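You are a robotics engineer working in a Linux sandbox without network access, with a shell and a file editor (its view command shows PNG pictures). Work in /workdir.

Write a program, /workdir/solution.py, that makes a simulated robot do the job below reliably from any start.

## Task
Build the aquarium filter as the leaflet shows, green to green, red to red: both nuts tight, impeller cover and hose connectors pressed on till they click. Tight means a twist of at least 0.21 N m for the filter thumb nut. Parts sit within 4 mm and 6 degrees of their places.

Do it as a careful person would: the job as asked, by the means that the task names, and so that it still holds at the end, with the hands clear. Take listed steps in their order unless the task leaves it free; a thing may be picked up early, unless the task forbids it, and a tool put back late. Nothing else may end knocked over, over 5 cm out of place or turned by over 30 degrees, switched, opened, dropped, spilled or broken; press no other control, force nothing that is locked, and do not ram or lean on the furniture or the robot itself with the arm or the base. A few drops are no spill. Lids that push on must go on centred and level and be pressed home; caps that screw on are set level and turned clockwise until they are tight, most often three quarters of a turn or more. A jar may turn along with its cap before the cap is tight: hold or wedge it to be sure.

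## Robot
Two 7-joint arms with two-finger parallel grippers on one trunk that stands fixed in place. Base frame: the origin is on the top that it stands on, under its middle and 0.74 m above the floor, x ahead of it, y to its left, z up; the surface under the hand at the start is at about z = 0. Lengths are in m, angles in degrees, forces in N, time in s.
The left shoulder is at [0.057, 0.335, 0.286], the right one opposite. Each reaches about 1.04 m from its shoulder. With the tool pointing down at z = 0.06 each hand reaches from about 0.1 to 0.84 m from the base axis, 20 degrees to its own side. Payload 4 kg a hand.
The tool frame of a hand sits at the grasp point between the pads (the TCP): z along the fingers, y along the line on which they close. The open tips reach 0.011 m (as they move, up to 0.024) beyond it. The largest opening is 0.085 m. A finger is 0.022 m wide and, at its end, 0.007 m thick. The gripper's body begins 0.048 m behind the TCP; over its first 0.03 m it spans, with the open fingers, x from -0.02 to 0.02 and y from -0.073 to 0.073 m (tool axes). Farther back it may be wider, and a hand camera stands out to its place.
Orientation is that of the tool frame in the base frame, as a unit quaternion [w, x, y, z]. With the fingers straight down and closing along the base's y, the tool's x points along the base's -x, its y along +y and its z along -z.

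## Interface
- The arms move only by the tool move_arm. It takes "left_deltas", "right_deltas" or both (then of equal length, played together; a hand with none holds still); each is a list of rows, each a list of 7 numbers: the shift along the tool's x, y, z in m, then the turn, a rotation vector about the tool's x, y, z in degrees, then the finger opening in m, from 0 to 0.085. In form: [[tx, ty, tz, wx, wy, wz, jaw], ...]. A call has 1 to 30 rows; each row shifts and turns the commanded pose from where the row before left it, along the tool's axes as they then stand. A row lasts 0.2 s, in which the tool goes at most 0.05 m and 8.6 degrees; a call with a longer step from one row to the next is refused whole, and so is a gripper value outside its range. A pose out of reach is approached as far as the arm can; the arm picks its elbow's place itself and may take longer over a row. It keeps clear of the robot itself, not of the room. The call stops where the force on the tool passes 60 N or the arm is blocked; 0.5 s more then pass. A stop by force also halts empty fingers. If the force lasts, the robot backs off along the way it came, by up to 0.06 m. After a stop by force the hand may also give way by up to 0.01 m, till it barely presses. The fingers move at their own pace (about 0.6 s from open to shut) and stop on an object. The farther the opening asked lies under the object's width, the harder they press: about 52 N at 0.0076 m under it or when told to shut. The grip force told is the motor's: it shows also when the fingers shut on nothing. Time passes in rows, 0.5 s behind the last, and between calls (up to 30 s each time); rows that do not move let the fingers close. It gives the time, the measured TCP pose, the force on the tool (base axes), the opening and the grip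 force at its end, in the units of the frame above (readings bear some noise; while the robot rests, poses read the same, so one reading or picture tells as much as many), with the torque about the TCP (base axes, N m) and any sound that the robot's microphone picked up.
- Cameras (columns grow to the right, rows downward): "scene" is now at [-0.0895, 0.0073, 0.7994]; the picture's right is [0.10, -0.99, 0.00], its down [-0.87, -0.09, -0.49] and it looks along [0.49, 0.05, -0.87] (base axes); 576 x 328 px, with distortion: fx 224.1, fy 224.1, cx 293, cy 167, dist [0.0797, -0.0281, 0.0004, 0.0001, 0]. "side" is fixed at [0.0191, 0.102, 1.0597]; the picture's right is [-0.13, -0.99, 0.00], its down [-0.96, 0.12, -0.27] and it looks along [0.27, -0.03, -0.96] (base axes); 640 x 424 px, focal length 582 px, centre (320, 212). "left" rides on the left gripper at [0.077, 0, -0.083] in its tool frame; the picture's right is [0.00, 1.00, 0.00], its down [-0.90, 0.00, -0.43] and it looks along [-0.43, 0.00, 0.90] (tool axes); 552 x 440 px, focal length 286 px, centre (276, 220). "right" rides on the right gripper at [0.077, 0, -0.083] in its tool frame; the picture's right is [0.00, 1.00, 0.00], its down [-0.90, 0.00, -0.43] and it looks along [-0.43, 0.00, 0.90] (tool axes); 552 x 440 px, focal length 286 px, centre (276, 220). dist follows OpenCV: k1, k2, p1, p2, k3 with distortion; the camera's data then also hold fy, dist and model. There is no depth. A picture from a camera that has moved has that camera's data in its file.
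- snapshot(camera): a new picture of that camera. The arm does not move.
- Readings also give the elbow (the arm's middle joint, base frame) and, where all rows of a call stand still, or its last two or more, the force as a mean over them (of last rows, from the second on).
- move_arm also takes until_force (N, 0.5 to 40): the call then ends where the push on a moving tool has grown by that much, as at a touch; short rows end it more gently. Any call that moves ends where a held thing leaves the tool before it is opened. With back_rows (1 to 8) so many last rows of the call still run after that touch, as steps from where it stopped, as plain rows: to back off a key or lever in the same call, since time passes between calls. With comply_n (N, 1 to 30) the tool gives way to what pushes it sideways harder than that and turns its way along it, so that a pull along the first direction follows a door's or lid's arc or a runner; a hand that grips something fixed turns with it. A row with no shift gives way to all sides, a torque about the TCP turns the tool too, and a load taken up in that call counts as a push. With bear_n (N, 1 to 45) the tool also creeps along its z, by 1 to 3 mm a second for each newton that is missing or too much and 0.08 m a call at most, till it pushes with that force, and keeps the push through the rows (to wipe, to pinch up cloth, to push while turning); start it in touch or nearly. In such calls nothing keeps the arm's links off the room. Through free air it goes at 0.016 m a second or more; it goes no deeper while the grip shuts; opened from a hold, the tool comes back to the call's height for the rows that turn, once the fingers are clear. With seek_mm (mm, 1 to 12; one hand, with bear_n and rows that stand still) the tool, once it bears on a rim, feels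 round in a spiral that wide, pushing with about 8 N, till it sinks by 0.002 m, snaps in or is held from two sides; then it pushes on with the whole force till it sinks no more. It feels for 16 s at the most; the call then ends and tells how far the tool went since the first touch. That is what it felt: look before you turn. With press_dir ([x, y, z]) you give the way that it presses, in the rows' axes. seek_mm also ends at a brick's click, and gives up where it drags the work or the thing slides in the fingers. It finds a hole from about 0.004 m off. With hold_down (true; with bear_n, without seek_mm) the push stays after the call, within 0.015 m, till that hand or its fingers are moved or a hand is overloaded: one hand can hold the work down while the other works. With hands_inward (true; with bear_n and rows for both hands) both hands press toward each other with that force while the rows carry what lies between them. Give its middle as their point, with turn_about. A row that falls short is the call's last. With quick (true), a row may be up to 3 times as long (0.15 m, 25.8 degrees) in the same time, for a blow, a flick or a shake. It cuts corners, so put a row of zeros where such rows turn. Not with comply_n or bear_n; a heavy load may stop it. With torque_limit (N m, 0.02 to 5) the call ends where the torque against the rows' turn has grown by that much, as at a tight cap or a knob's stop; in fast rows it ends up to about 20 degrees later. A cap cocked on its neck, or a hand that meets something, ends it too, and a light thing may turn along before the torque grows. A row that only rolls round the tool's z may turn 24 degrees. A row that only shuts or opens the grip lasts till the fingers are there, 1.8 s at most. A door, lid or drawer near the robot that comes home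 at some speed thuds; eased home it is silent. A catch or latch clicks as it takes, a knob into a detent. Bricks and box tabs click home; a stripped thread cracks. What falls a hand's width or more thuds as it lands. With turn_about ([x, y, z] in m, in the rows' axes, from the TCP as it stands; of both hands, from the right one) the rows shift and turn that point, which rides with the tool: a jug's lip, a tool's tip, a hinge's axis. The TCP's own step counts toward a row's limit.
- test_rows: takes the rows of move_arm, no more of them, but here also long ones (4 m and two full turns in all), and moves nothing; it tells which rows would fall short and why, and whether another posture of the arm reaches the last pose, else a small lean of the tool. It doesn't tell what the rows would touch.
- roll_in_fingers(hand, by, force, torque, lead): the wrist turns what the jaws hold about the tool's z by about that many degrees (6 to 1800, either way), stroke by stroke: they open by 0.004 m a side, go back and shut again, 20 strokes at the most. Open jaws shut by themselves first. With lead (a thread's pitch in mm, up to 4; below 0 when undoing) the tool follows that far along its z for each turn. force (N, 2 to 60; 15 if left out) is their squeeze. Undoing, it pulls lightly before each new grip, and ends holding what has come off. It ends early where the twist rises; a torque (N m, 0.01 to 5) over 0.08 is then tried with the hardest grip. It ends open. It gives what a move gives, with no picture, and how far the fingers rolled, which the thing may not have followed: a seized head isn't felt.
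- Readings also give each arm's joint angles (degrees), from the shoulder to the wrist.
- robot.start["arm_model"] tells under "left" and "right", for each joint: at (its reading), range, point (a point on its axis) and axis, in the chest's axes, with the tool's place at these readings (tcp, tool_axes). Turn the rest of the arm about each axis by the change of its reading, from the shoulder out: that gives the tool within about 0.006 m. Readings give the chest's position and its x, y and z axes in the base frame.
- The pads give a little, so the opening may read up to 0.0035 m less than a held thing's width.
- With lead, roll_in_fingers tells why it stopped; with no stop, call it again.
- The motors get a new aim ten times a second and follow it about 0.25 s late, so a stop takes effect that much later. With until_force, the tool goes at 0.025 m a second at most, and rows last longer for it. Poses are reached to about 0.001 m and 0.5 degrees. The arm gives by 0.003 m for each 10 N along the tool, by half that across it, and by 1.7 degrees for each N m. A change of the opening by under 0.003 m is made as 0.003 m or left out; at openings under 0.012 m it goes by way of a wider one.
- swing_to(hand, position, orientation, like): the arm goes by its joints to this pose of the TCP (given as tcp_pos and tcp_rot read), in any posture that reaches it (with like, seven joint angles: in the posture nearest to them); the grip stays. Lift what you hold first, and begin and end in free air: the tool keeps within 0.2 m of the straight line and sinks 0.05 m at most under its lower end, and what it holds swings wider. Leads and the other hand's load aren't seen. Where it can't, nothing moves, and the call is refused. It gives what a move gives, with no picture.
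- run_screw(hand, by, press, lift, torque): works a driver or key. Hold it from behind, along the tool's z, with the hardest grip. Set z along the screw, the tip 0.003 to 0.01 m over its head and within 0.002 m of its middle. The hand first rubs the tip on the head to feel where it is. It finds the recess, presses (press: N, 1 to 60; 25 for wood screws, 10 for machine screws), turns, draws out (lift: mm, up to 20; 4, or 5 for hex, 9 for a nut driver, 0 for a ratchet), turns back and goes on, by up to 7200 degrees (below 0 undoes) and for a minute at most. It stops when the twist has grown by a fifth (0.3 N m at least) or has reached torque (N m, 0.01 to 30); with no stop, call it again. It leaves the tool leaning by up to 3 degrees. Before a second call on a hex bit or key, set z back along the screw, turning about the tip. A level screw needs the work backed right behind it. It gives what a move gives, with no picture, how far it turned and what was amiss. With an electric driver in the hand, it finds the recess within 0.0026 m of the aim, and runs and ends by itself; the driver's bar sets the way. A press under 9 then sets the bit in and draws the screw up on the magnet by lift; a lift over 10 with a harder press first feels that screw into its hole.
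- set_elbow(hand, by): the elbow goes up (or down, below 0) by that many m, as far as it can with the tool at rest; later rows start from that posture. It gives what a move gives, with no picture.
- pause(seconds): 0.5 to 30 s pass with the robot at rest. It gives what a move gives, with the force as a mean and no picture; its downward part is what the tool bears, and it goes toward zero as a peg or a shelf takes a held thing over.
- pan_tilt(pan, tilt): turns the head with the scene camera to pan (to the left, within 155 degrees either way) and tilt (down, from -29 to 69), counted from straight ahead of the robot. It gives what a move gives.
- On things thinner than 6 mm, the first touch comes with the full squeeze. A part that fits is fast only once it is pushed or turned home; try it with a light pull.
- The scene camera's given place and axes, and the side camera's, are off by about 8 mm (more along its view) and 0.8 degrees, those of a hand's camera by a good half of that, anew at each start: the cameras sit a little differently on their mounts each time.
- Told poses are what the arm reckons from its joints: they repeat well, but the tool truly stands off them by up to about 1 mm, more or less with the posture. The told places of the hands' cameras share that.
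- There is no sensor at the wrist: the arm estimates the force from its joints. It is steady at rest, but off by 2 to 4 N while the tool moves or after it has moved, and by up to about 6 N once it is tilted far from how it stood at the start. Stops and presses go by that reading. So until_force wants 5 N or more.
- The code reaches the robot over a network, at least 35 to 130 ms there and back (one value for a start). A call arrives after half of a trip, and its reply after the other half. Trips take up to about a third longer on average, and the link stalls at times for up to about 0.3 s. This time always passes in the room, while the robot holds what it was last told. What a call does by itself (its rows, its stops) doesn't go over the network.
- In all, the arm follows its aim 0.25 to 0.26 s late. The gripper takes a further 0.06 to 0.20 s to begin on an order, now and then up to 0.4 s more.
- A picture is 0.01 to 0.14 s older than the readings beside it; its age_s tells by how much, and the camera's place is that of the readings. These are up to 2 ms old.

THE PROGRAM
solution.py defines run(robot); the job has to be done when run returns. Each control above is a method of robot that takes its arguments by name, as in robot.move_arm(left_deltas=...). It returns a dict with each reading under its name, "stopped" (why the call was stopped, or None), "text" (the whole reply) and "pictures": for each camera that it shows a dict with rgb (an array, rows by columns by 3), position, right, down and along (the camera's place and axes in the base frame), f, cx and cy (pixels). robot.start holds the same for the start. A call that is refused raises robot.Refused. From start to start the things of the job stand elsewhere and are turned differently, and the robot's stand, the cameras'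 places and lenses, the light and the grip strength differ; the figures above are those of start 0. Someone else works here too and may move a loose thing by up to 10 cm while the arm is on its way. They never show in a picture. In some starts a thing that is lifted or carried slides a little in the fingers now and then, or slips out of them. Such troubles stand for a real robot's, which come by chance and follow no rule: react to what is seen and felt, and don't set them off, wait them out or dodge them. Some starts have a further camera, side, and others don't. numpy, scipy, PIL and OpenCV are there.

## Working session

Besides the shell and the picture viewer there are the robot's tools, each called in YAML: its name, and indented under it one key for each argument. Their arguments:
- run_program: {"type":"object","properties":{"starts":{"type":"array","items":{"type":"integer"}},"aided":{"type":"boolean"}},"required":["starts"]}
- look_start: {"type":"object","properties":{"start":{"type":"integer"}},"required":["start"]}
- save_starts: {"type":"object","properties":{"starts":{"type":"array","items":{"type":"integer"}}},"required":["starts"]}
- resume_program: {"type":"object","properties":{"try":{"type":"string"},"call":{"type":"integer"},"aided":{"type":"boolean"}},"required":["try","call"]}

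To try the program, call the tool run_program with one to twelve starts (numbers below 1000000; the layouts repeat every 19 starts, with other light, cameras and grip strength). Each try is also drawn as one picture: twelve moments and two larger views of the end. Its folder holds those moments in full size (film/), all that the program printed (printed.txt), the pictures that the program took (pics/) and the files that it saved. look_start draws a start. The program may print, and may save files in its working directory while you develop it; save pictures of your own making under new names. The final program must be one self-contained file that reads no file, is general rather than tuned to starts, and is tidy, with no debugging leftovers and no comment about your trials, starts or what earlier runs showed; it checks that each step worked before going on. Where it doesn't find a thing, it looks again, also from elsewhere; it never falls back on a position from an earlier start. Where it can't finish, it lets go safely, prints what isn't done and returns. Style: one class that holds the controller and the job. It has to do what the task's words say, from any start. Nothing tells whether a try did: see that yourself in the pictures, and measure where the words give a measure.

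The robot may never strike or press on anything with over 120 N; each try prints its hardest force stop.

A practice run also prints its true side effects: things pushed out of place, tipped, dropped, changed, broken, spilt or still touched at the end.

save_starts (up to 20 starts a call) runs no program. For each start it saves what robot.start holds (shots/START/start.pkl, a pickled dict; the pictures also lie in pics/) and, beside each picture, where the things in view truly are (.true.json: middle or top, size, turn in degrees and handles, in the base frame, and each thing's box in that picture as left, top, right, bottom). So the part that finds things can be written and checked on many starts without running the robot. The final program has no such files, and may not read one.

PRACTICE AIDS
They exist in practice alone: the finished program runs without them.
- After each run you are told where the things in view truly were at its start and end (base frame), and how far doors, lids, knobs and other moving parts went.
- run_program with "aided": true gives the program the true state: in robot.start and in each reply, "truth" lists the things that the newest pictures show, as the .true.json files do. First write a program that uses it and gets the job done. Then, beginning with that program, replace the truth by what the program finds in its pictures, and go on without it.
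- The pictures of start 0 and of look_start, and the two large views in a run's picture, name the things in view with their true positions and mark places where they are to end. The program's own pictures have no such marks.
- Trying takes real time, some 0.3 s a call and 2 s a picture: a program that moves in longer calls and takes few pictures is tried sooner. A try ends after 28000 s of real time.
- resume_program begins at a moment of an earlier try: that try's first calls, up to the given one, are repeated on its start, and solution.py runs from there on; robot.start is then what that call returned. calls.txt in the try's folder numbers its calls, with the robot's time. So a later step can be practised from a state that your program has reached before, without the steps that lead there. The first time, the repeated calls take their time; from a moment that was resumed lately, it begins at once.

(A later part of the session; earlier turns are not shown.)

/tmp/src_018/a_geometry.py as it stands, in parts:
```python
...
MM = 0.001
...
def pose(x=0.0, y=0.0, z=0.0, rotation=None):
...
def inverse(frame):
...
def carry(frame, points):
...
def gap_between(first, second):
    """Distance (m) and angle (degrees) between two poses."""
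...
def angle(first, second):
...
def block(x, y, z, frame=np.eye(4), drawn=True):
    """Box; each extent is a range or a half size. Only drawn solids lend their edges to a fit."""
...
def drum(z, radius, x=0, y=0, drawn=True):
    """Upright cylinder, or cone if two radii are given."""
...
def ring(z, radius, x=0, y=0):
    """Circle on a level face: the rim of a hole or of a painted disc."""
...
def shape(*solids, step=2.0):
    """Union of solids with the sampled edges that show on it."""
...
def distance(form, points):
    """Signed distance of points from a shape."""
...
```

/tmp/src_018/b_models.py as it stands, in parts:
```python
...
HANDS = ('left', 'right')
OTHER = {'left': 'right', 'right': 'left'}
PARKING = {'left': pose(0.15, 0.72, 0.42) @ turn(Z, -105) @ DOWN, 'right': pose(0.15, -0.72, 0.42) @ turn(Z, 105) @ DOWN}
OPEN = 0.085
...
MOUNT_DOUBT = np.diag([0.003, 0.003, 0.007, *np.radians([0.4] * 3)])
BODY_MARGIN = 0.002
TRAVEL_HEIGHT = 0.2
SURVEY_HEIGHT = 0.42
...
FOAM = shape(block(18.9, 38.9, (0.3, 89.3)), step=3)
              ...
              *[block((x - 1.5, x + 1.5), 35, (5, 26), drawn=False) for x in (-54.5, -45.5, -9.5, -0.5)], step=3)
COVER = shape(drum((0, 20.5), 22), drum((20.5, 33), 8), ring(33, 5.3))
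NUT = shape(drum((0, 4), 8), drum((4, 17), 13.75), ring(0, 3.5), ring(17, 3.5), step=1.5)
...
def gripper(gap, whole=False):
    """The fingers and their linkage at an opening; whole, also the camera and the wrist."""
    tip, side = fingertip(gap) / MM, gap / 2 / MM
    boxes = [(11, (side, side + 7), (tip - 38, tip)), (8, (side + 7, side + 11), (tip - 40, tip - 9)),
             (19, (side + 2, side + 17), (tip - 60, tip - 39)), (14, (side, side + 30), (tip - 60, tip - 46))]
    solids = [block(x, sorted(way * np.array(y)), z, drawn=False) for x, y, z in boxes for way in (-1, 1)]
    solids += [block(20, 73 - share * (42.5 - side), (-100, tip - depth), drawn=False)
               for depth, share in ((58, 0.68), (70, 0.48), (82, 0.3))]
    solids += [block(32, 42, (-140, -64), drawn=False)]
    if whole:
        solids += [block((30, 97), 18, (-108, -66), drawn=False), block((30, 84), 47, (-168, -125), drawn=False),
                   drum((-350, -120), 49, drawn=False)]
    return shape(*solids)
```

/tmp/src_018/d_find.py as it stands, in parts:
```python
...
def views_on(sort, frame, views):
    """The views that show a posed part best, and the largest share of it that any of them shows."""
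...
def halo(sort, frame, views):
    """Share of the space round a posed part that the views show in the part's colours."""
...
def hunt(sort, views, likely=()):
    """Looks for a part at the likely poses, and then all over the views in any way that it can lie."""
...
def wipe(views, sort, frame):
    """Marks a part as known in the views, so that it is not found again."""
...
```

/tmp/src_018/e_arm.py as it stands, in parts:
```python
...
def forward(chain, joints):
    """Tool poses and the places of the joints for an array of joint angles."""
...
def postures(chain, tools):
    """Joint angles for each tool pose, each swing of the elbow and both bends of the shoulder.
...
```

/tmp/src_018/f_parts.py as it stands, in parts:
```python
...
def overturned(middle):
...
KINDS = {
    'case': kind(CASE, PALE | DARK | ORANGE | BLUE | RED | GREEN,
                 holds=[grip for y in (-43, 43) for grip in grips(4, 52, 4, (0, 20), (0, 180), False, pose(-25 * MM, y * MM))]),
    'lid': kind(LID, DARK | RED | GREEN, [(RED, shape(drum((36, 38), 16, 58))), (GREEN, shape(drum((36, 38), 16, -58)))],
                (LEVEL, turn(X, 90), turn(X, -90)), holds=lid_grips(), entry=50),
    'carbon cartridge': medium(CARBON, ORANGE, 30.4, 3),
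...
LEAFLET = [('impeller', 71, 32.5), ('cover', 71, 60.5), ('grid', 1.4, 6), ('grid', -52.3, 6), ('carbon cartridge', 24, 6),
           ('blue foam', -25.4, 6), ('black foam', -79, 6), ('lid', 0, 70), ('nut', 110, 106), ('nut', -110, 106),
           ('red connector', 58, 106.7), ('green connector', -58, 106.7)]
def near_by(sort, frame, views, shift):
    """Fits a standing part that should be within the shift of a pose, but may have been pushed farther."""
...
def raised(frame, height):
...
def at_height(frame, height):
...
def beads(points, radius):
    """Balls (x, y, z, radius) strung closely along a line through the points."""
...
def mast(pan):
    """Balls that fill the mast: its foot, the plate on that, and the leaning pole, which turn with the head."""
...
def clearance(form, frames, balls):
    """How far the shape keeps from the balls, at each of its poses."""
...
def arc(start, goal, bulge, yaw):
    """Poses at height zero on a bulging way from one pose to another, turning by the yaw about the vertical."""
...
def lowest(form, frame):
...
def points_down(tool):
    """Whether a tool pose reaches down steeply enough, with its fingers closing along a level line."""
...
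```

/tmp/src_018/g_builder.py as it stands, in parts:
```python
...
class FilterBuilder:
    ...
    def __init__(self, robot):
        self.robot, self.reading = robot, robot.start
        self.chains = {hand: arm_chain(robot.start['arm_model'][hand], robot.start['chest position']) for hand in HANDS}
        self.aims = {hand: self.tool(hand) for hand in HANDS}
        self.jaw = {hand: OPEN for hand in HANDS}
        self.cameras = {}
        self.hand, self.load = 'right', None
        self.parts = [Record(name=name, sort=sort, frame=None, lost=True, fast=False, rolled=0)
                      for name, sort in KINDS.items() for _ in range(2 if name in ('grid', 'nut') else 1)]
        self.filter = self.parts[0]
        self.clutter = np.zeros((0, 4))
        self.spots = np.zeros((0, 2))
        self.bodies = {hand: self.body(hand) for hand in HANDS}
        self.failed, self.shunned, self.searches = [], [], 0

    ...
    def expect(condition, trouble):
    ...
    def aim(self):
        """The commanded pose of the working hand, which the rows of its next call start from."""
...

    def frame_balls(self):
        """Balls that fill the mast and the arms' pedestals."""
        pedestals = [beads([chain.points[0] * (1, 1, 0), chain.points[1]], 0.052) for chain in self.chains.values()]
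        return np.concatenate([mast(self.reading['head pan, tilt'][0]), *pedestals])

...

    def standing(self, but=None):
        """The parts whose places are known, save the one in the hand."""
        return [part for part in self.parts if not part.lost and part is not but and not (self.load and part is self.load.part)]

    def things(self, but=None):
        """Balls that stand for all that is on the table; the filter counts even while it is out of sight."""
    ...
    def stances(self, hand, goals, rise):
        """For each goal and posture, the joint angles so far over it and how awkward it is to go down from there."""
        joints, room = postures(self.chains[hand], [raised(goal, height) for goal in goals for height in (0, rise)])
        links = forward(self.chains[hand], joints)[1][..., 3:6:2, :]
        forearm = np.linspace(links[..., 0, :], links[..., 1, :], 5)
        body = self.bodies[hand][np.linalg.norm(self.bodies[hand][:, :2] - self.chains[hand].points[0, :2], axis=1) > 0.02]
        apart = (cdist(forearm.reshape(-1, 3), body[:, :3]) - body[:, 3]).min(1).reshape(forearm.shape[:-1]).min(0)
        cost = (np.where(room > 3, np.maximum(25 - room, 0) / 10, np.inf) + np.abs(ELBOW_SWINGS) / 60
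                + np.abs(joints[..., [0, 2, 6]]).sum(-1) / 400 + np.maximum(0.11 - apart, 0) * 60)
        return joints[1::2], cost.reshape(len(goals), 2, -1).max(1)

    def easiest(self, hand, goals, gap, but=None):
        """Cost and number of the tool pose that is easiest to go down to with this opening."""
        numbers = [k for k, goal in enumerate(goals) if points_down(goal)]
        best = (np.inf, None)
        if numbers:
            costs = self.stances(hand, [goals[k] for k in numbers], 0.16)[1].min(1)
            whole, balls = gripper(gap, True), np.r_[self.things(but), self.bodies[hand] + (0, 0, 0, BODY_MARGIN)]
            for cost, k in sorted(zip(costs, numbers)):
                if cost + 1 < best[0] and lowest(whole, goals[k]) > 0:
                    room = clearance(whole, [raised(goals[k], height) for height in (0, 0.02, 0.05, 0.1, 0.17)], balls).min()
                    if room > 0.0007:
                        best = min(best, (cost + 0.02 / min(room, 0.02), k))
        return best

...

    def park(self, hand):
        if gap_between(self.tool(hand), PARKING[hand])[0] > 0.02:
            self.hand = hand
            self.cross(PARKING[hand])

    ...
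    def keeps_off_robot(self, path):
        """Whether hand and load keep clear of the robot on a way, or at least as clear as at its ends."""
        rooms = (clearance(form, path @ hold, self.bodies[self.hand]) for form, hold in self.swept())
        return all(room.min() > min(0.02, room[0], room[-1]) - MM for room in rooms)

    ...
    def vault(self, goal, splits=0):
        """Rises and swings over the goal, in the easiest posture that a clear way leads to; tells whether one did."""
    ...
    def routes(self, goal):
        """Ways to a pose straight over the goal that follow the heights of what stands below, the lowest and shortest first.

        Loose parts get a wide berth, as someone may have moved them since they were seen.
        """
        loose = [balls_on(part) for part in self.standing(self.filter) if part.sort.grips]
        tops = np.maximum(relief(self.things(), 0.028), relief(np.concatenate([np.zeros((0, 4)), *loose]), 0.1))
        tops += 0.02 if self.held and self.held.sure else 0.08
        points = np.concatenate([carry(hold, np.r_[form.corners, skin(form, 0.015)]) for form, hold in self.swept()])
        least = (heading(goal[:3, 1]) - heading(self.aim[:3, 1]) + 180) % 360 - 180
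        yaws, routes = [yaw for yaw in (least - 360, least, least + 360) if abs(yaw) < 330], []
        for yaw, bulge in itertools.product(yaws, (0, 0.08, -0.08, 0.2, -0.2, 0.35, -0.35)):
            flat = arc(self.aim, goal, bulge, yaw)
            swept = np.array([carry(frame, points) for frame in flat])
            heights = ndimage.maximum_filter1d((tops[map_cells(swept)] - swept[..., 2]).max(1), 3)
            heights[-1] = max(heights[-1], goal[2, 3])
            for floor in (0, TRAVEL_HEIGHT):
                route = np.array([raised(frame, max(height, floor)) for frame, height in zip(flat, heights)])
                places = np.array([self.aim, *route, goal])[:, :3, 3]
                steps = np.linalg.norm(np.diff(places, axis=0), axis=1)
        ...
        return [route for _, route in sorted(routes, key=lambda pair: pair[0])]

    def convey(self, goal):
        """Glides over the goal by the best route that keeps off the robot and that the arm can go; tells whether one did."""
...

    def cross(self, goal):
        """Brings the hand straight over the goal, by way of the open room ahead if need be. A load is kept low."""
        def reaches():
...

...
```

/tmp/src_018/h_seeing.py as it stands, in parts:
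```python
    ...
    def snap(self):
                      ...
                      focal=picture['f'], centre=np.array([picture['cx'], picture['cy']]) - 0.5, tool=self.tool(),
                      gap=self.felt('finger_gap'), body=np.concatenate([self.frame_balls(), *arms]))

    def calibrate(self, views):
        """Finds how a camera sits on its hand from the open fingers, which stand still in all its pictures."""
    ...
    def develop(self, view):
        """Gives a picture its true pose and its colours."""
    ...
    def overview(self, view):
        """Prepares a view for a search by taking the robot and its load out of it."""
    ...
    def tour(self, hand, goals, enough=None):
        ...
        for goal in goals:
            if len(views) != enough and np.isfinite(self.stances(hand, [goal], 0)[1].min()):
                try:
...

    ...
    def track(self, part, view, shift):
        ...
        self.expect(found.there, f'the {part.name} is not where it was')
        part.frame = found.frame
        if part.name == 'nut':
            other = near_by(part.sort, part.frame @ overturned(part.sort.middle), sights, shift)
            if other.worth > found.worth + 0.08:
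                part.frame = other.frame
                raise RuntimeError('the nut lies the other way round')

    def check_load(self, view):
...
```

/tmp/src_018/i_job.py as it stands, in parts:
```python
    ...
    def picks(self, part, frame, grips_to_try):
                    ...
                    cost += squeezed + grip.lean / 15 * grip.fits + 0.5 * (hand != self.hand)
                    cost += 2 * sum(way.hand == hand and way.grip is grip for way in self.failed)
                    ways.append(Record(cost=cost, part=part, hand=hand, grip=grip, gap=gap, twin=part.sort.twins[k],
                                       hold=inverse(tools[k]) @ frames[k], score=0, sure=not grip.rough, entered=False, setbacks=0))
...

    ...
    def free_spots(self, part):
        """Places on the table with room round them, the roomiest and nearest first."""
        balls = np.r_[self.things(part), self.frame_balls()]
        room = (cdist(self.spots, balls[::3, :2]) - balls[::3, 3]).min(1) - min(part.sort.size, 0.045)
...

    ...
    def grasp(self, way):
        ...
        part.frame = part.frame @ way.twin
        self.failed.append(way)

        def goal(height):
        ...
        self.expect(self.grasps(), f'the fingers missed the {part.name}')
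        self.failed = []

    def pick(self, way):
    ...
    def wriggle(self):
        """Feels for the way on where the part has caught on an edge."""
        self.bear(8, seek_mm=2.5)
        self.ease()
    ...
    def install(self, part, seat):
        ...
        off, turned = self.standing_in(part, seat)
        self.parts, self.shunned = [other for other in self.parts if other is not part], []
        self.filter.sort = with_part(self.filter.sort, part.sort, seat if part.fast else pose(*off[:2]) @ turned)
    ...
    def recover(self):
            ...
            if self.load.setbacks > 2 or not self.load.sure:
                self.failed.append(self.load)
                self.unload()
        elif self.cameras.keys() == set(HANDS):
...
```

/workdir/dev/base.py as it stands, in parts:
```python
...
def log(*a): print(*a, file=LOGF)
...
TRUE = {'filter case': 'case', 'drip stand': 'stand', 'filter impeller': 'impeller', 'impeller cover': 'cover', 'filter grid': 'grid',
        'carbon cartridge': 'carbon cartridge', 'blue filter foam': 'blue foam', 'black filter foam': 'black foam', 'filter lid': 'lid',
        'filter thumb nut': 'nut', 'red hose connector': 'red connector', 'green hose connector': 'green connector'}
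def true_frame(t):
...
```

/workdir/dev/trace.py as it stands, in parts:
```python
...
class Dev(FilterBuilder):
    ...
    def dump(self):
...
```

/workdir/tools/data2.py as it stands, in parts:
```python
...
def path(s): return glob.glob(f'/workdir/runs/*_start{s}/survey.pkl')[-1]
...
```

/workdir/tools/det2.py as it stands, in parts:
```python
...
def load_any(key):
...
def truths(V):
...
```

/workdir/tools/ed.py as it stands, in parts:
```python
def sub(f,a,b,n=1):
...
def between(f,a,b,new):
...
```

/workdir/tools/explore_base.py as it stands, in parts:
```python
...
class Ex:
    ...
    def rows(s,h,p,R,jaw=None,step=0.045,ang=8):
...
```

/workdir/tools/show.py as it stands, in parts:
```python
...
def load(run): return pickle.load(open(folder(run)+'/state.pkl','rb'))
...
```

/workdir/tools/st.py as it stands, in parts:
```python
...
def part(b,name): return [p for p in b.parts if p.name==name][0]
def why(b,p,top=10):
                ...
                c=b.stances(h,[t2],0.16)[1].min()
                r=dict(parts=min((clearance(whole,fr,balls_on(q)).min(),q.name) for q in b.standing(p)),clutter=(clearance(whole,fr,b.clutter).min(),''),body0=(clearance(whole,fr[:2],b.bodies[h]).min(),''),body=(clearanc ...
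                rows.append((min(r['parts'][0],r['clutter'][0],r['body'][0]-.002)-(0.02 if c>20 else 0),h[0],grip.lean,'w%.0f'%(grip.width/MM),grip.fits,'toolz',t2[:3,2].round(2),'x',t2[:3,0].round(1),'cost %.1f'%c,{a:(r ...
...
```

```bash
cd /workdir/tools && export OMP_NUM_THREADS=1 && cat > /tmp/t1.py <<'E'
import sys; sys.path.insert(0,'/workdir/tools')
from probe1 import *
for gap in (0.045,OPEN):
  g=gripper(gap,True); D=collections.defaultdict(list)
  for hand,target,why,T in R:
    B=b.bodies[hand]; d=distance(g,carry(inverse(T),B[:,:3]))-B[:,3]; k=d.argmin()
    D[str(target),why[-9:]].append(d[k]*1e3)
    if gap==OPEN and d[k]>0.009: print(hand[0],target,why[-9:],'z%3.0f'%(T[2,3]*1e3),'d%4.0f'%(d[k]*1e3),'ball',(B[k]*1e3).round().astype(int),'tool',(carry(inverse(T),B[k,:3])*1e3).round().astype(int))
  for k,v in D.items(): print(gap,k,np.quantile(v,[.1,.3,.5,.7,.9,1]).round(0))
E
python3 /tmp/t1.py
```

```text
left [-76.2  12.1   1.3  72.   -0.3  96.1   2.1] [-33.8, 64.3]
right [-75.7  12.    2.2  72.1  -0.6  95.9   2.7] [-33.8, 64.3]
0.045 ('arm', "ot's body") [-10.  -1.   4.   6.  12.  57.]
0.045 ('mast', "ot's body") [-36. -29. -20. -11.  -5.  11.]
0.045 ('arm', 'other arm') [-18.  -6.  -0.   5.  15.  20.]
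l arm other arm z280 d  11 ball [  65 -331  286   52] tool [ 63 -32  45]
l arm other arm z140 d  12 ball [  65 -331  286   52] tool [-105   41 -146]
l arm other arm z 30 d  13 ball [  65 -331  286   52] tool [ -52  102 -291]
l arm ot's body z140 d   9 ball [  60 -334  191   52] tool [ -16 -134  -51]
l arm other arm z140 d  11 ball [  65 -331  286   52] tool [-107  -32 -146]
r arm other arm z280 d  12 ball [ 65 340 323  52] tool [ 11 137 -50]
r arm ot's body z 30 d   9 ball [ 60 332 114  52] tool [-11 134 -84]
r arm other arm z280 d  11 ball [ 65 340 323  52] tool [-46 130 -43]
r arm ot's body z 30 d   9 ball [ 60 331  76  52] tool [ -1 134 -49]
r arm ot's body z280 d  50 ball [ 65 331 286  52] tool [ 36 173 -38]
r arm ot's body z 30 d  16 ball [ 60 332  95  52] tool [-94  10 -35]
r arm other arm z200 d  22 ball [ 65 331 286  52] tool [-105   -1  -53]
r arm other arm z140 d  14 ball [ 60 333 133  52] tool [-73 -35  33]
r arm ot's body z 80 d  16 ball [ 60 333 152  52] tool [-96  -7 -42]
0.085 ('arm', "ot's body") [-12.  -3.  -1.   2.   6.  50.]
0.085 ('mast', "ot's body") [-38. -29. -21. -13.  -6.   2.]
0.085 ('arm', 'other arm') [-18.  -7.  -2.   3.   8.  22.]
```

```bash
cd /workdir
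cat > /tmp/e1.py <<'E'
import sys; sys.path.insert(0,'/workdir/tools')
from ed import *
B='src/b_models.py'; G='src/g_builder.py'; H='src/h_seeing.py'; J='src/i_job.py'; F='src/f_parts.py'
sub(B,"BODY_MARGIN = 0.002\n","ARM_RADIUS = 0.058\n")
sub(B,"""                   drum((-350, -120), 49, drawn=False)]""","""                   block(40, 42, (-140, -76), drawn=False), drum((-350, -120), 49, drawn=False)]""")
sub(B,"COVER = shape(drum((0, 20.5), 22), drum((20.5, 33), 8), ring(33, 5.3))","COVER = shape(drum((0, 20.5), 22), drum((20.5, 33), 8), ring(33, 5.3), ring(0, 19.8))")
sub(F,"('black foam', -79, 6)","('black foam', -77.7, 6)")
between(G,"    def frame_balls(self):","    def standing(self",'''    def mast(self):
        return mast(self.reading['head pan, tilt'][0])

    def pedestals(self):
        return np.concatenate([beads([chain.points[0] * (1, 1, 0), chain.points[1]], ARM_RADIUS) for chain in self.chains.values()])

    def parked_arm(self, hand):
        joints, room = postures(self.chains[hand], [PARKING[hand]])
        tool, places = forward(self.chains[hand], joints[0, room[0].argmax()])
        return beads([*places[1::2], tool[:3, 3]], ARM_RADIUS)

    def body(self, hand):
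        """Balls that fill the robot's frame and the other arm where it is parked."""
        return np.r_[self.mast(), self.arms[hand]]

''')
sub(G,"        self.bodies = {hand: self.body(hand) for hand in HANDS}\n        self.failed, self.shunned, self.searches = [], [], 0",
      "        self.arms = {hand: np.r_[self.pedestals(), self.parked_arm(OTHER[hand])] for hand in HANDS}\n        self.tried, self.shunned, self.searches = [], [], 0")
sub(G,"        body = self.bodies[hand][np.linalg.norm(self.bodies[hand][:, :2] - self.chains[hand].points[0, :2], axis=1) > 0.02]\n",
      "        body = self.body(hand)\n        body = body[np.linalg.norm(body[:, :2] - self.chains[hand].points[0, :2], axis=1) > 0.02]\n")
between(G,"    def easiest(self","    def park(self",'''    def repeats(self, hand, goal):
        """How often the hand has already gone to much the same pose in this step."""
        return sum(other == hand and np.less(gap_between(goal, earlier), (0.03, 25)).all() for other, earlier in self.tried)

    def easiest(self, hand, goals, gap, but=None, rise=0.17):
        """Cost and number of the tool pose that is easiest to go down to with this opening.

        The robot keeps its arms apart as if the fingers were wide open.
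        """
        numbers = [k for k, goal in enumerate(goals) if points_down(goal)]
        best = (np.inf, None)
        if numbers:
            costs = self.stances(hand, [goals[k] for k in numbers], rise)[1].min(1)
            costs += [4 * self.repeats(hand, goals[k]) ** 2 for k in numbers]
            whole, balls = gripper(gap, True), np.r_[self.things(but), self.mast()]
            for cost, k in sorted(zip(costs, numbers)):
                if cost + 1 < best[0] and lowest(whole, goals[k]) > 0:
                    way = [raised(goals[k], share * rise) for share in (0, 0.12, 0.3, 0.6, 1)]
                    room = min(clearance(whole, way, balls).min(), clearance(gripper(OPEN, True), way, self.arms[hand]).min() + MM)
                    if room > 0.0007:
                        best = min(best, (cost + 0.02 / min(room, 0.02), k))
        return best

    def travel(self, hand, goal):
        """Gets the other arm out of the way and brings the hand straight over the goal."""
        self.park(OTHER[hand])
        self.hand = hand
        self.tried.append((hand, goal))
        self.cross(goal)

''')
sub(G,"path @ hold, self.bodies[self.hand])","path @ hold, self.body(self.hand))")
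sub(G,"""            flat = arc(self.aim, goal, bulge, yaw)
""","""            flat = arc(self.aim, goal, bulge, yaw)
            if min(frame[0, 3] for frame in flat) < min(0.15, self.aim[0, 3], goal[0, 3]) - 0.02:
                continue
""")
between(G,"    def cross(self, goal):",None,'''    def reaches(self, goal):
        """Takes the hand over the goal if one move can. A load is kept low."""
        first, second = (self.convey, self.vault) if self.held else (self.vault, self.convey)
        return first(goal) or second(goal) or self.vault(goal, 2)

    def cross(self, goal):
        """Brings the hand straight over the goal, by way of the open room ahead of where it starts and ends if need be."""
        def ahead(frame):
            return pose(0.35 - frame[0, 3]) @ at_height(frame, max(frame[2, 3], TRAVEL_HEIGHT))

        arrived = (self.reaches(goal) or self.convey(ahead(self.aim)) and self.reaches(goal)
                   or self.reaches(ahead(goal)) and self.reaches(goal))
        self.expect(arrived, f'the {self.hand} hand finds no way')
''')
sub(H,"np.concatenate([self.frame_balls(), *arms])","np.concatenate([self.mast(), self.pedestals(), *arms])")
sub(H,"np.isfinite(self.stances(hand, [goal], 0)[1].min())","self.easiest(hand, [goal], OPEN, rise=0)[0] < 10")
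sub(J,"                    cost += 2 * sum(way.hand == hand and way.grip is grip for way in self.failed)\n","")
sub(J,"np.r_[self.things(part), self.frame_balls()]","np.r_[self.things(part), self.mast(), self.pedestals()]",0)
sub(J,"        self.failed.append(way)\n","")
sub(J,"        self.failed = []\n","")
sub(J,"                self.failed.append(self.load)\n","")
sub(J,"        self.bodies = {hand: self.body(hand) for hand in HANDS}\n","")
sub(J,"self.parts, self.shunned = [other for other in self.parts if other is not part], []","self.parts, self.tried, self.shunned = [other for other in self.parts if other is not part], [], []")
sub(J,'''        """Feels for the way on where the part has caught on an edge."""
''','''        """Feels for the way on where the part has caught on an edge. A soft part would only swivel in the fingers."""
        self.expect(self.load.part.sort.form is not FOAM, f'the {self.load.part.name} catches')
''')
sub(H,"""        part.frame = found.frame
        if part.name == 'nut':
            other = near_by(part.sort, part.frame @ overturned(part.sort.middle), sights, shift)
            if other.worth > found.worth + 0.08:
                part.frame = other.frame
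                raise RuntimeError('the nut lies the other way round')
""","""        part.frame = at_height(found.frame, part.frame[2, 3])
        if part.name in ('nut', 'cover'):
            other = near_by(part.sort, part.frame @ overturned(part.sort.middle), sights, shift)
            if other.worth > found.worth + 0.08:
                part.frame = other.frame
                raise RuntimeError(f'the {part.name} lies the other way round')
""")
E
python3 /tmp/e1.py; grep -n "bodies\|frame_balls\|failed" src/* dev/base.py tools/plan1.py tools/st.py tools/det2.py | cut -c1-140
```

```text
src/a_geometry.py:127:    bodies = [solid for solid in solids if solid.half[2] > 0]
src/a_geometry.py:129:                  frames=np.array([inverse(solid.frame) for solid in bodies]),
src/a_geometry.py:130:                  halves=np.array([solid.half for solid in bodies]),
src/a_geometry.py:131:                  round=np.array([solid.radii is not None for solid in bodies]))
src/a_geometry.py:142:    made.corners = np.concatenate([corners(solid) for solid in bodies])
tools/plan1.py:13:        v.body=np.concatenate([b.frame_balls()]+[beads(forward(b.chains[h],v.joints[h])[1][1:6],0.05) for h in HANDS]); V.
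tools/st.py:21:                r=dict(parts=min((clearance(whole,fr,balls_on(q)).min(),q.name) for q in b.standing(p)),clutter=(clearance(wh
tools/det2.py:9:            v.body=np.concatenate([b.frame_balls()]+[beads(forward(b.chains[h],v.joints[h])[1][1:6],0.05) for h in HANDS]); 
```

```bash
cd /workdir/tools && sed -i 's/b.frame_balls()\]/b.mast(),b.pedestals()]/' plan1.py det2.py && sed -i 's/b.bodies\[h\]/b.body(h)/g' st.py && export OMP_NUM_THREADS=1 && python3 show.py 018_start76 3 1.15 -204 -207 -216 -254 -266 -283
```

```text
(no output)
```

View /workdir/view/a.png

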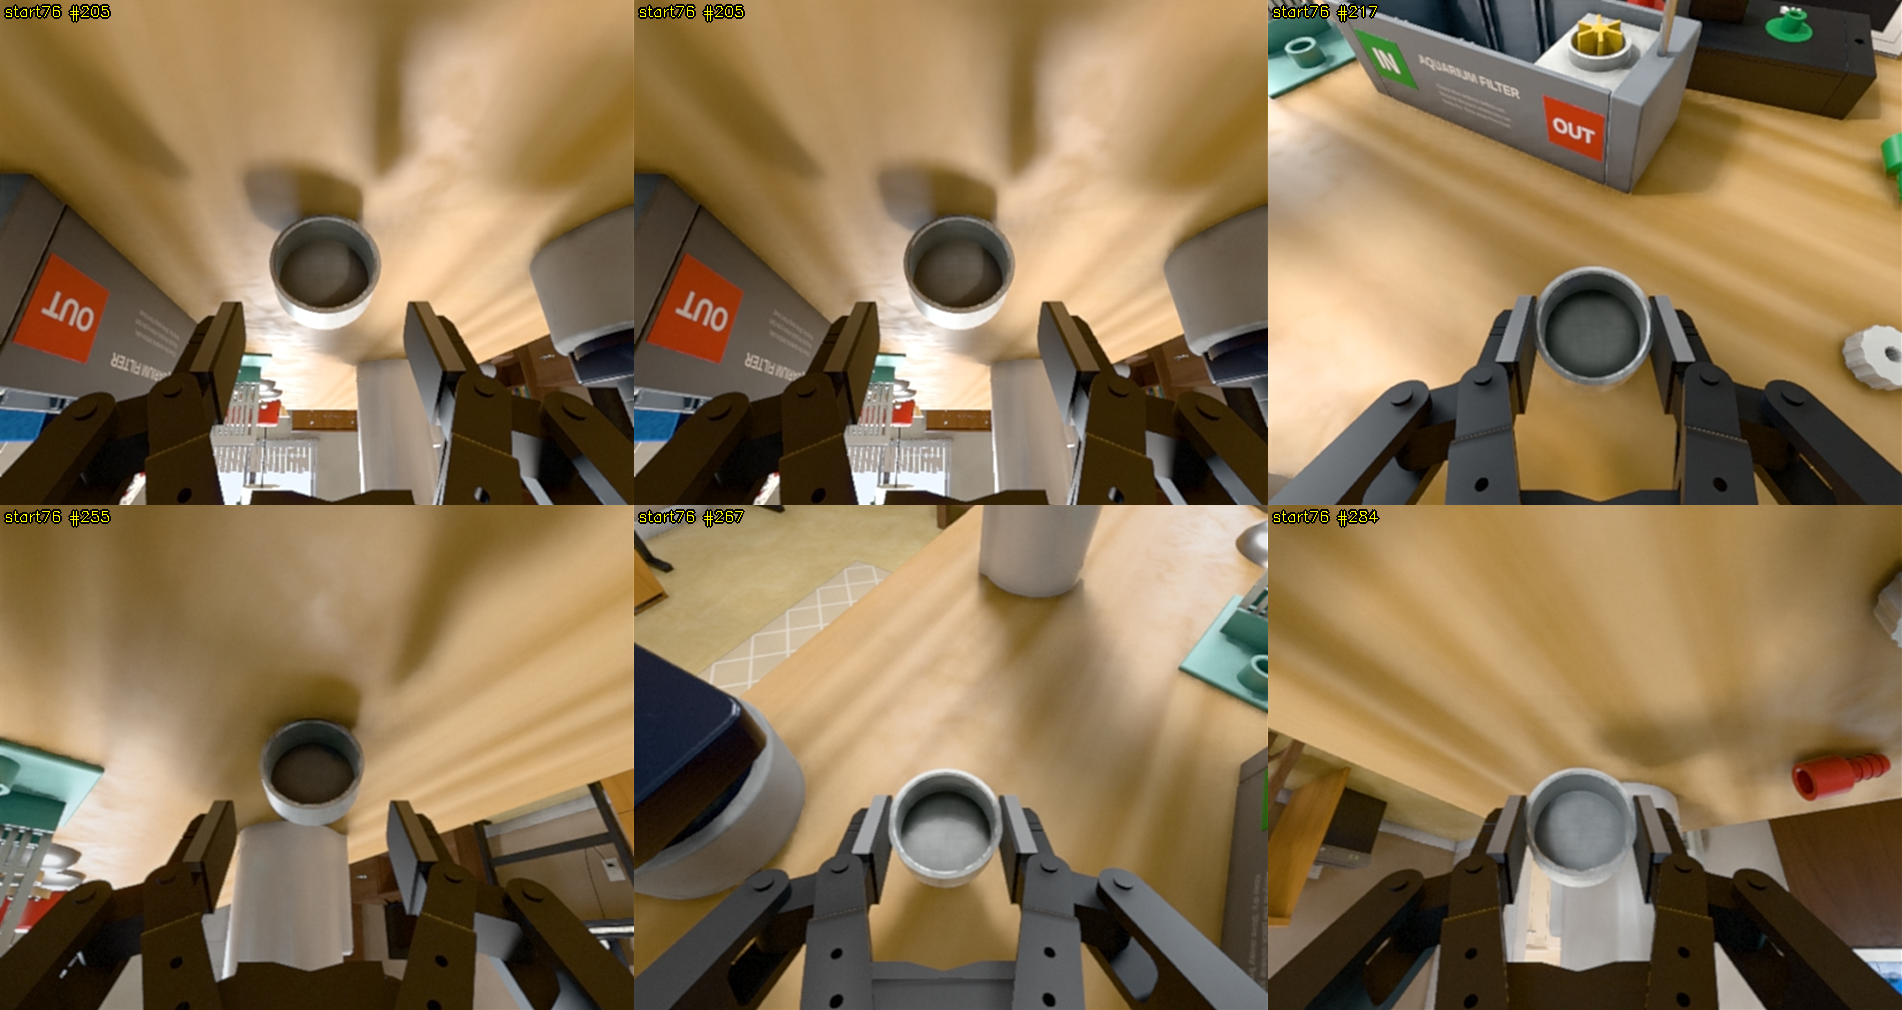

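```bash
cd /workdir/tools && export OMP_NUM_THREADS=1 && cat > det3.py <<'E'
# all hypotheses for the small parts in recorded surveys -> /tmp/hyp_<key>.pkl
from det2 import *
def prepared(key):
    b,V=load_any(key); T=truths(V)
    for h in HANDS: b.cameras[h]=b.calibrate([v for v in V if v.hand==h])
    V=[b.overview(b.develop(v)) for v in V]
    for t in T:
        n=TRUE[t['name']]
        if n not in ('cover','nut','impeller') and 'conn' not in n: wipe(V,KINDS[n],true_frame(t))
    return b,V,T
if __name__=='__main__':
  for key in sys.argv[1:]:
    try: b,V,T=prepared(key)
    except Exception as e: print(key,'skip',e); continue
    out=[]
    for n in ('cover','nut','nut','impeller','red connector','green connector'):
        sort=KINDS[n]; M=[]; _m=core.match
        def spy(s,frame,views,*a):
            f=_m(s,frame,views,*a); M.append(f); return f
        core.match=spy; best=hunt(sort,V); core.match=_m; rows=[]
        for f in M:
            c=carry(f.frame,sort.middle); ts=[t for t in T if TRUE[t['name']]==n]
            if not ts: continue
            t=min(ts,key=lambda t:np.linalg.norm(c-t['centre']))
            rows.append(dict(tilt=angle(f.frame[:3,2],Z),true=t['tilt'],err=np.linalg.norm(c-t['centre'])/MM,score=f.score,fill=f.fill,count=f.count,halo=halo(sort,f.frame,views_on(sort,f.frame,V)[0]),best=f is best))
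        out.append((n,rows))
        if best: wipe(V,sort,best.frame)
    pickle.dump(out,open(f'/tmp/hyp_{key}.pkl','wb'))
E
ls ../runs | grep -E "^01[0-8]" | tr '\n' ' '; K=($(ls ../runs | grep -E "^01[02578]_")); echo ${#K[@]}; (timeout 570 python3 det3.py ${K[@]:0:24} & timeout 570 python3 det3.py ${K[@]:24}; wait); ls /tmp/hyp_* | wc -l
```

```text
010_start19 010_start20 010_start21 010_start22 010_start23 010_start24 010_start25 010_start26 010_start27 010_start28 011_start38 011_start41 011_start48 011_start52 012_start29 012_start30 012_start31 012_start32 012_start33 012_start34 012_start35 012_start36 012_start37 012_start45 012_start46 012_start60 013_start32 014_start33 015_start39 015_start40 015_start42 015_start43 015_start44 015_start47 015_start50 015_start53 015_start55 015_start56 015_start57 015_start79 016_start30 017_start84 017_start86 017_start87 017_start89 018_start76 018_start78 018_start80 018_start84 018_start86 018_start87 018_start89 018_start98 46
015_start42 skip [Errno 2] No such file or directory: '/workdir/runs/015_start42/state.pkl'
015_start44 skip [Errno 2] No such file or directory: '/workdir/runs/015_start44/state.pkl'
015_start47 skip [Errno 2] No such file or directory: '/workdir/runs/015_start47/state.pkl'
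015_start50 skip [Errno 2] No such file or directory: '/workdir/runs/015_start50/state.pkl'
015_start56 skip [Errno 2] No such file or directory: '/workdir/runs/015_start56/state.pkl'
012_start46 skip list index out of range
40
numpy/_core/fromnumeric.py:3860: RuntimeWarning: Mean of empty slice.
  return _methods._mean(a, axis=axis, dtype=dtype,
numpy/_core/_methods.py:144: RuntimeWarning: invalid value encountered in scalar divide
  ret = ret.dtype.type(ret / rcount)
```

```bash
cd /workdir/tools && cat > det4.py <<'E'
import pickle,glob,numpy as np,collections
rules={'worth':lambda r:r['score']+r['fill']/2,
 'w-halo':lambda r:r['score']+r['fill']/2-r['halo']/2,
 'z.25':lambda r:np.log(max(1e-3,(r['score']-.25))*np.sqrt(r['count']))*.35+r['fill']/2,
 'z.25-halo':lambda r:np.log(max(1e-3,(r['score']-.25))*np.sqrt(r['count']))*.35+r['fill']/2-r['halo']/2,
 'sum.3-halo':lambda r:np.log(max(1e-3,(r['score']-.3))*r['count'])*.3+r['fill']/2-r['halo']/2}
res=collections.defaultdict(list)
for f in sorted(glob.glob('/tmp/hyp_*')):
    for n,rows in pickle.load(open(f,'rb')):
        rows=[r for r in rows if r['score']>.42 and r['fill']>.5 and r['halo']<.45]
        ok=lambda r:abs(r['tilt']-r['true'])<15 and r['err']<6
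        g=[r for r in rows if ok(r)]; w=[r for r in rows if not ok(r)]
        if not g:
            print('no good',f[9:-4],n,len(w)); continue
        for k,rule in rules.items():
            if w: res[n.split()[-1],k].append((max(map(rule,g))-max(map(rule,w)),f[9:-4]))
for k,v in sorted(res.items()): v.sort(); print(k,len(v),' '.join('%.2f'%a for a,_ in v[:7]),'med %.2f'%v[len(v)//2][0],v[0][1])
E
python3 det4.py
```

```text
('connector', 'sum.3-halo') 35 0.32 0.34 0.36 0.36 0.38 0.41 0.41 med 0.45 012_start33
('connector', 'w-halo') 35 0.30 0.33 0.34 0.35 0.38 0.38 0.39 med 0.43 012_start33
('connector', 'worth') 35 0.24 0.28 0.28 0.30 0.30 0.30 0.31 med 0.35 012_start33
('connector', 'z.25') 35 0.25 0.30 0.31 0.32 0.32 0.32 0.32 med 0.38 012_start33
('connector', 'z.25-halo') 35 0.31 0.34 0.36 0.37 0.38 0.40 0.41 med 0.44 012_start33
('cover', 'sum.3-halo') 40 0.14 0.14 0.14 0.15 0.16 0.16 0.19 med 0.26 017_start86
('cover', 'w-halo') 40 0.15 0.21 0.21 0.23 0.23 0.24 0.25 med 0.30 018_start76
('cover', 'worth') 40 0.15 0.20 0.20 0.23 0.23 0.23 0.23 med 0.28 018_start76
('cover', 'z.25') 40 0.15 0.15 0.15 0.16 0.17 0.18 0.19 med 0.25 018_start76
('cover', 'z.25-halo') 40 0.15 0.15 0.16 0.16 0.17 0.18 0.20 med 0.27 018_start76
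('impeller', 'sum.3-halo') 36 0.26 0.27 0.28 0.29 0.29 0.32 0.33 med 0.38 018_start80
('impeller', 'w-halo') 36 0.21 0.21 0.22 0.24 0.24 0.25 0.25 med 0.33 018_start80
('impeller', 'worth') 36 0.17 0.17 0.18 0.23 0.23 0.24 0.24 med 0.31 018_start80
('impeller', 'z.25') 36 0.21 0.22 0.23 0.25 0.28 0.29 0.29 med 0.34 018_start80
('impeller', 'z.25-halo') 36 0.25 0.26 0.26 0.27 0.29 0.30 0.30 med 0.36 018_start80
('nut', 'sum.3-halo') 80 -0.03 0.01 0.05 0.06 0.06 0.07 0.07 med 0.15 018_start76
('nut', 'w-halo') 80 -0.04 0.01 0.14 0.16 0.21 0.23 0.23 med 0.30 018_start76
('nut', 'worth') 80 -0.05 -0.01 0.12 0.13 0.20 0.21 0.23 med 0.28 018_start76
('nut', 'z.25') 80 -0.04 -0.00 0.09 0.11 0.11 0.12 0.12 med 0.19 018_start76
('nut', 'z.25-halo') 80 -0.03 0.02 0.11 0.11 0.12 0.12 0.13 med 0.20 018_start76
```

```bash
cd /workdir && wc -l src/*.py && ls tools dev runs
```

```text
  209 src/a_geometry.py
   76 src/b_models.py
  136 src/c_fit.py
  190 src/d_find.py
   67 src/e_arm.py
  215 src/f_parts.py
  286 src/g_builder.py
  145 src/h_seeing.py
  472 src/i_job.py
    4 src/z_run.py
 1800 total
dev:
base.py
collect.py
collect2.py
exp1.py
exp2.py
exp3.py
exp4.py
exp5.py
exp6.py
model.py
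trace.py

runs:
002_start0
003_start0
004_start0
005_start1
005_start11
005_start12
005_start13
005_start16
005_start17
005_start2
005_start3
005_start4
005_start5
005_start6
005_start8
006_start0
007_start0
008_start0
009_start0
010_start19
010_start20
010_start21
010_start22
010_start23
010_start24
010_start25
010_start26
010_start27
010_start28
011_start38
011_start41
011_start48
011_start52
012_start29
012_start30
012_start31
012_start32
012_start33
012_start34
012_start35
012_start36
012_start37
012_start45
012_start46
012_start60
013_start32
014_start33
015_start39
015_start40
015_start42
015_start43
015_start44
015_start47
015_start50
015_start53
015_start55
015_start56
015_start57
015_start79
016_start30
017_start84
017_start86
017_start87
017_start89
018_start76
018_start78
018_start80
018_start84
018_start86
018_start87
018_start89
018_start98
019_start98
020_start89

tools:
b1.py
b2.py
b2s.py
b3.py
b4.py
b5.py
b6.py
b7.py
b8.py
ba.py
bench.py
build.py
cal1.pkl
cal1.py
cal2.py
cmap.py
col1.py
core.py
data.py
data2.py
dbg1.py
dbg2.py
dbg3.py
det1.py
det2.py
det3.py
det4.py
ed.py
explore_base.py
fing.py
geo0.py
geo1.py
geo2.py
lg.sh
lib.py
mast.py
montage.py
plan1.py
plot.py
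probe1.py
rect.py
show.py
slips.py
st.py
stock.py
sv.py
t0.py
t_conn.py
t_ik.py
truth.py
```

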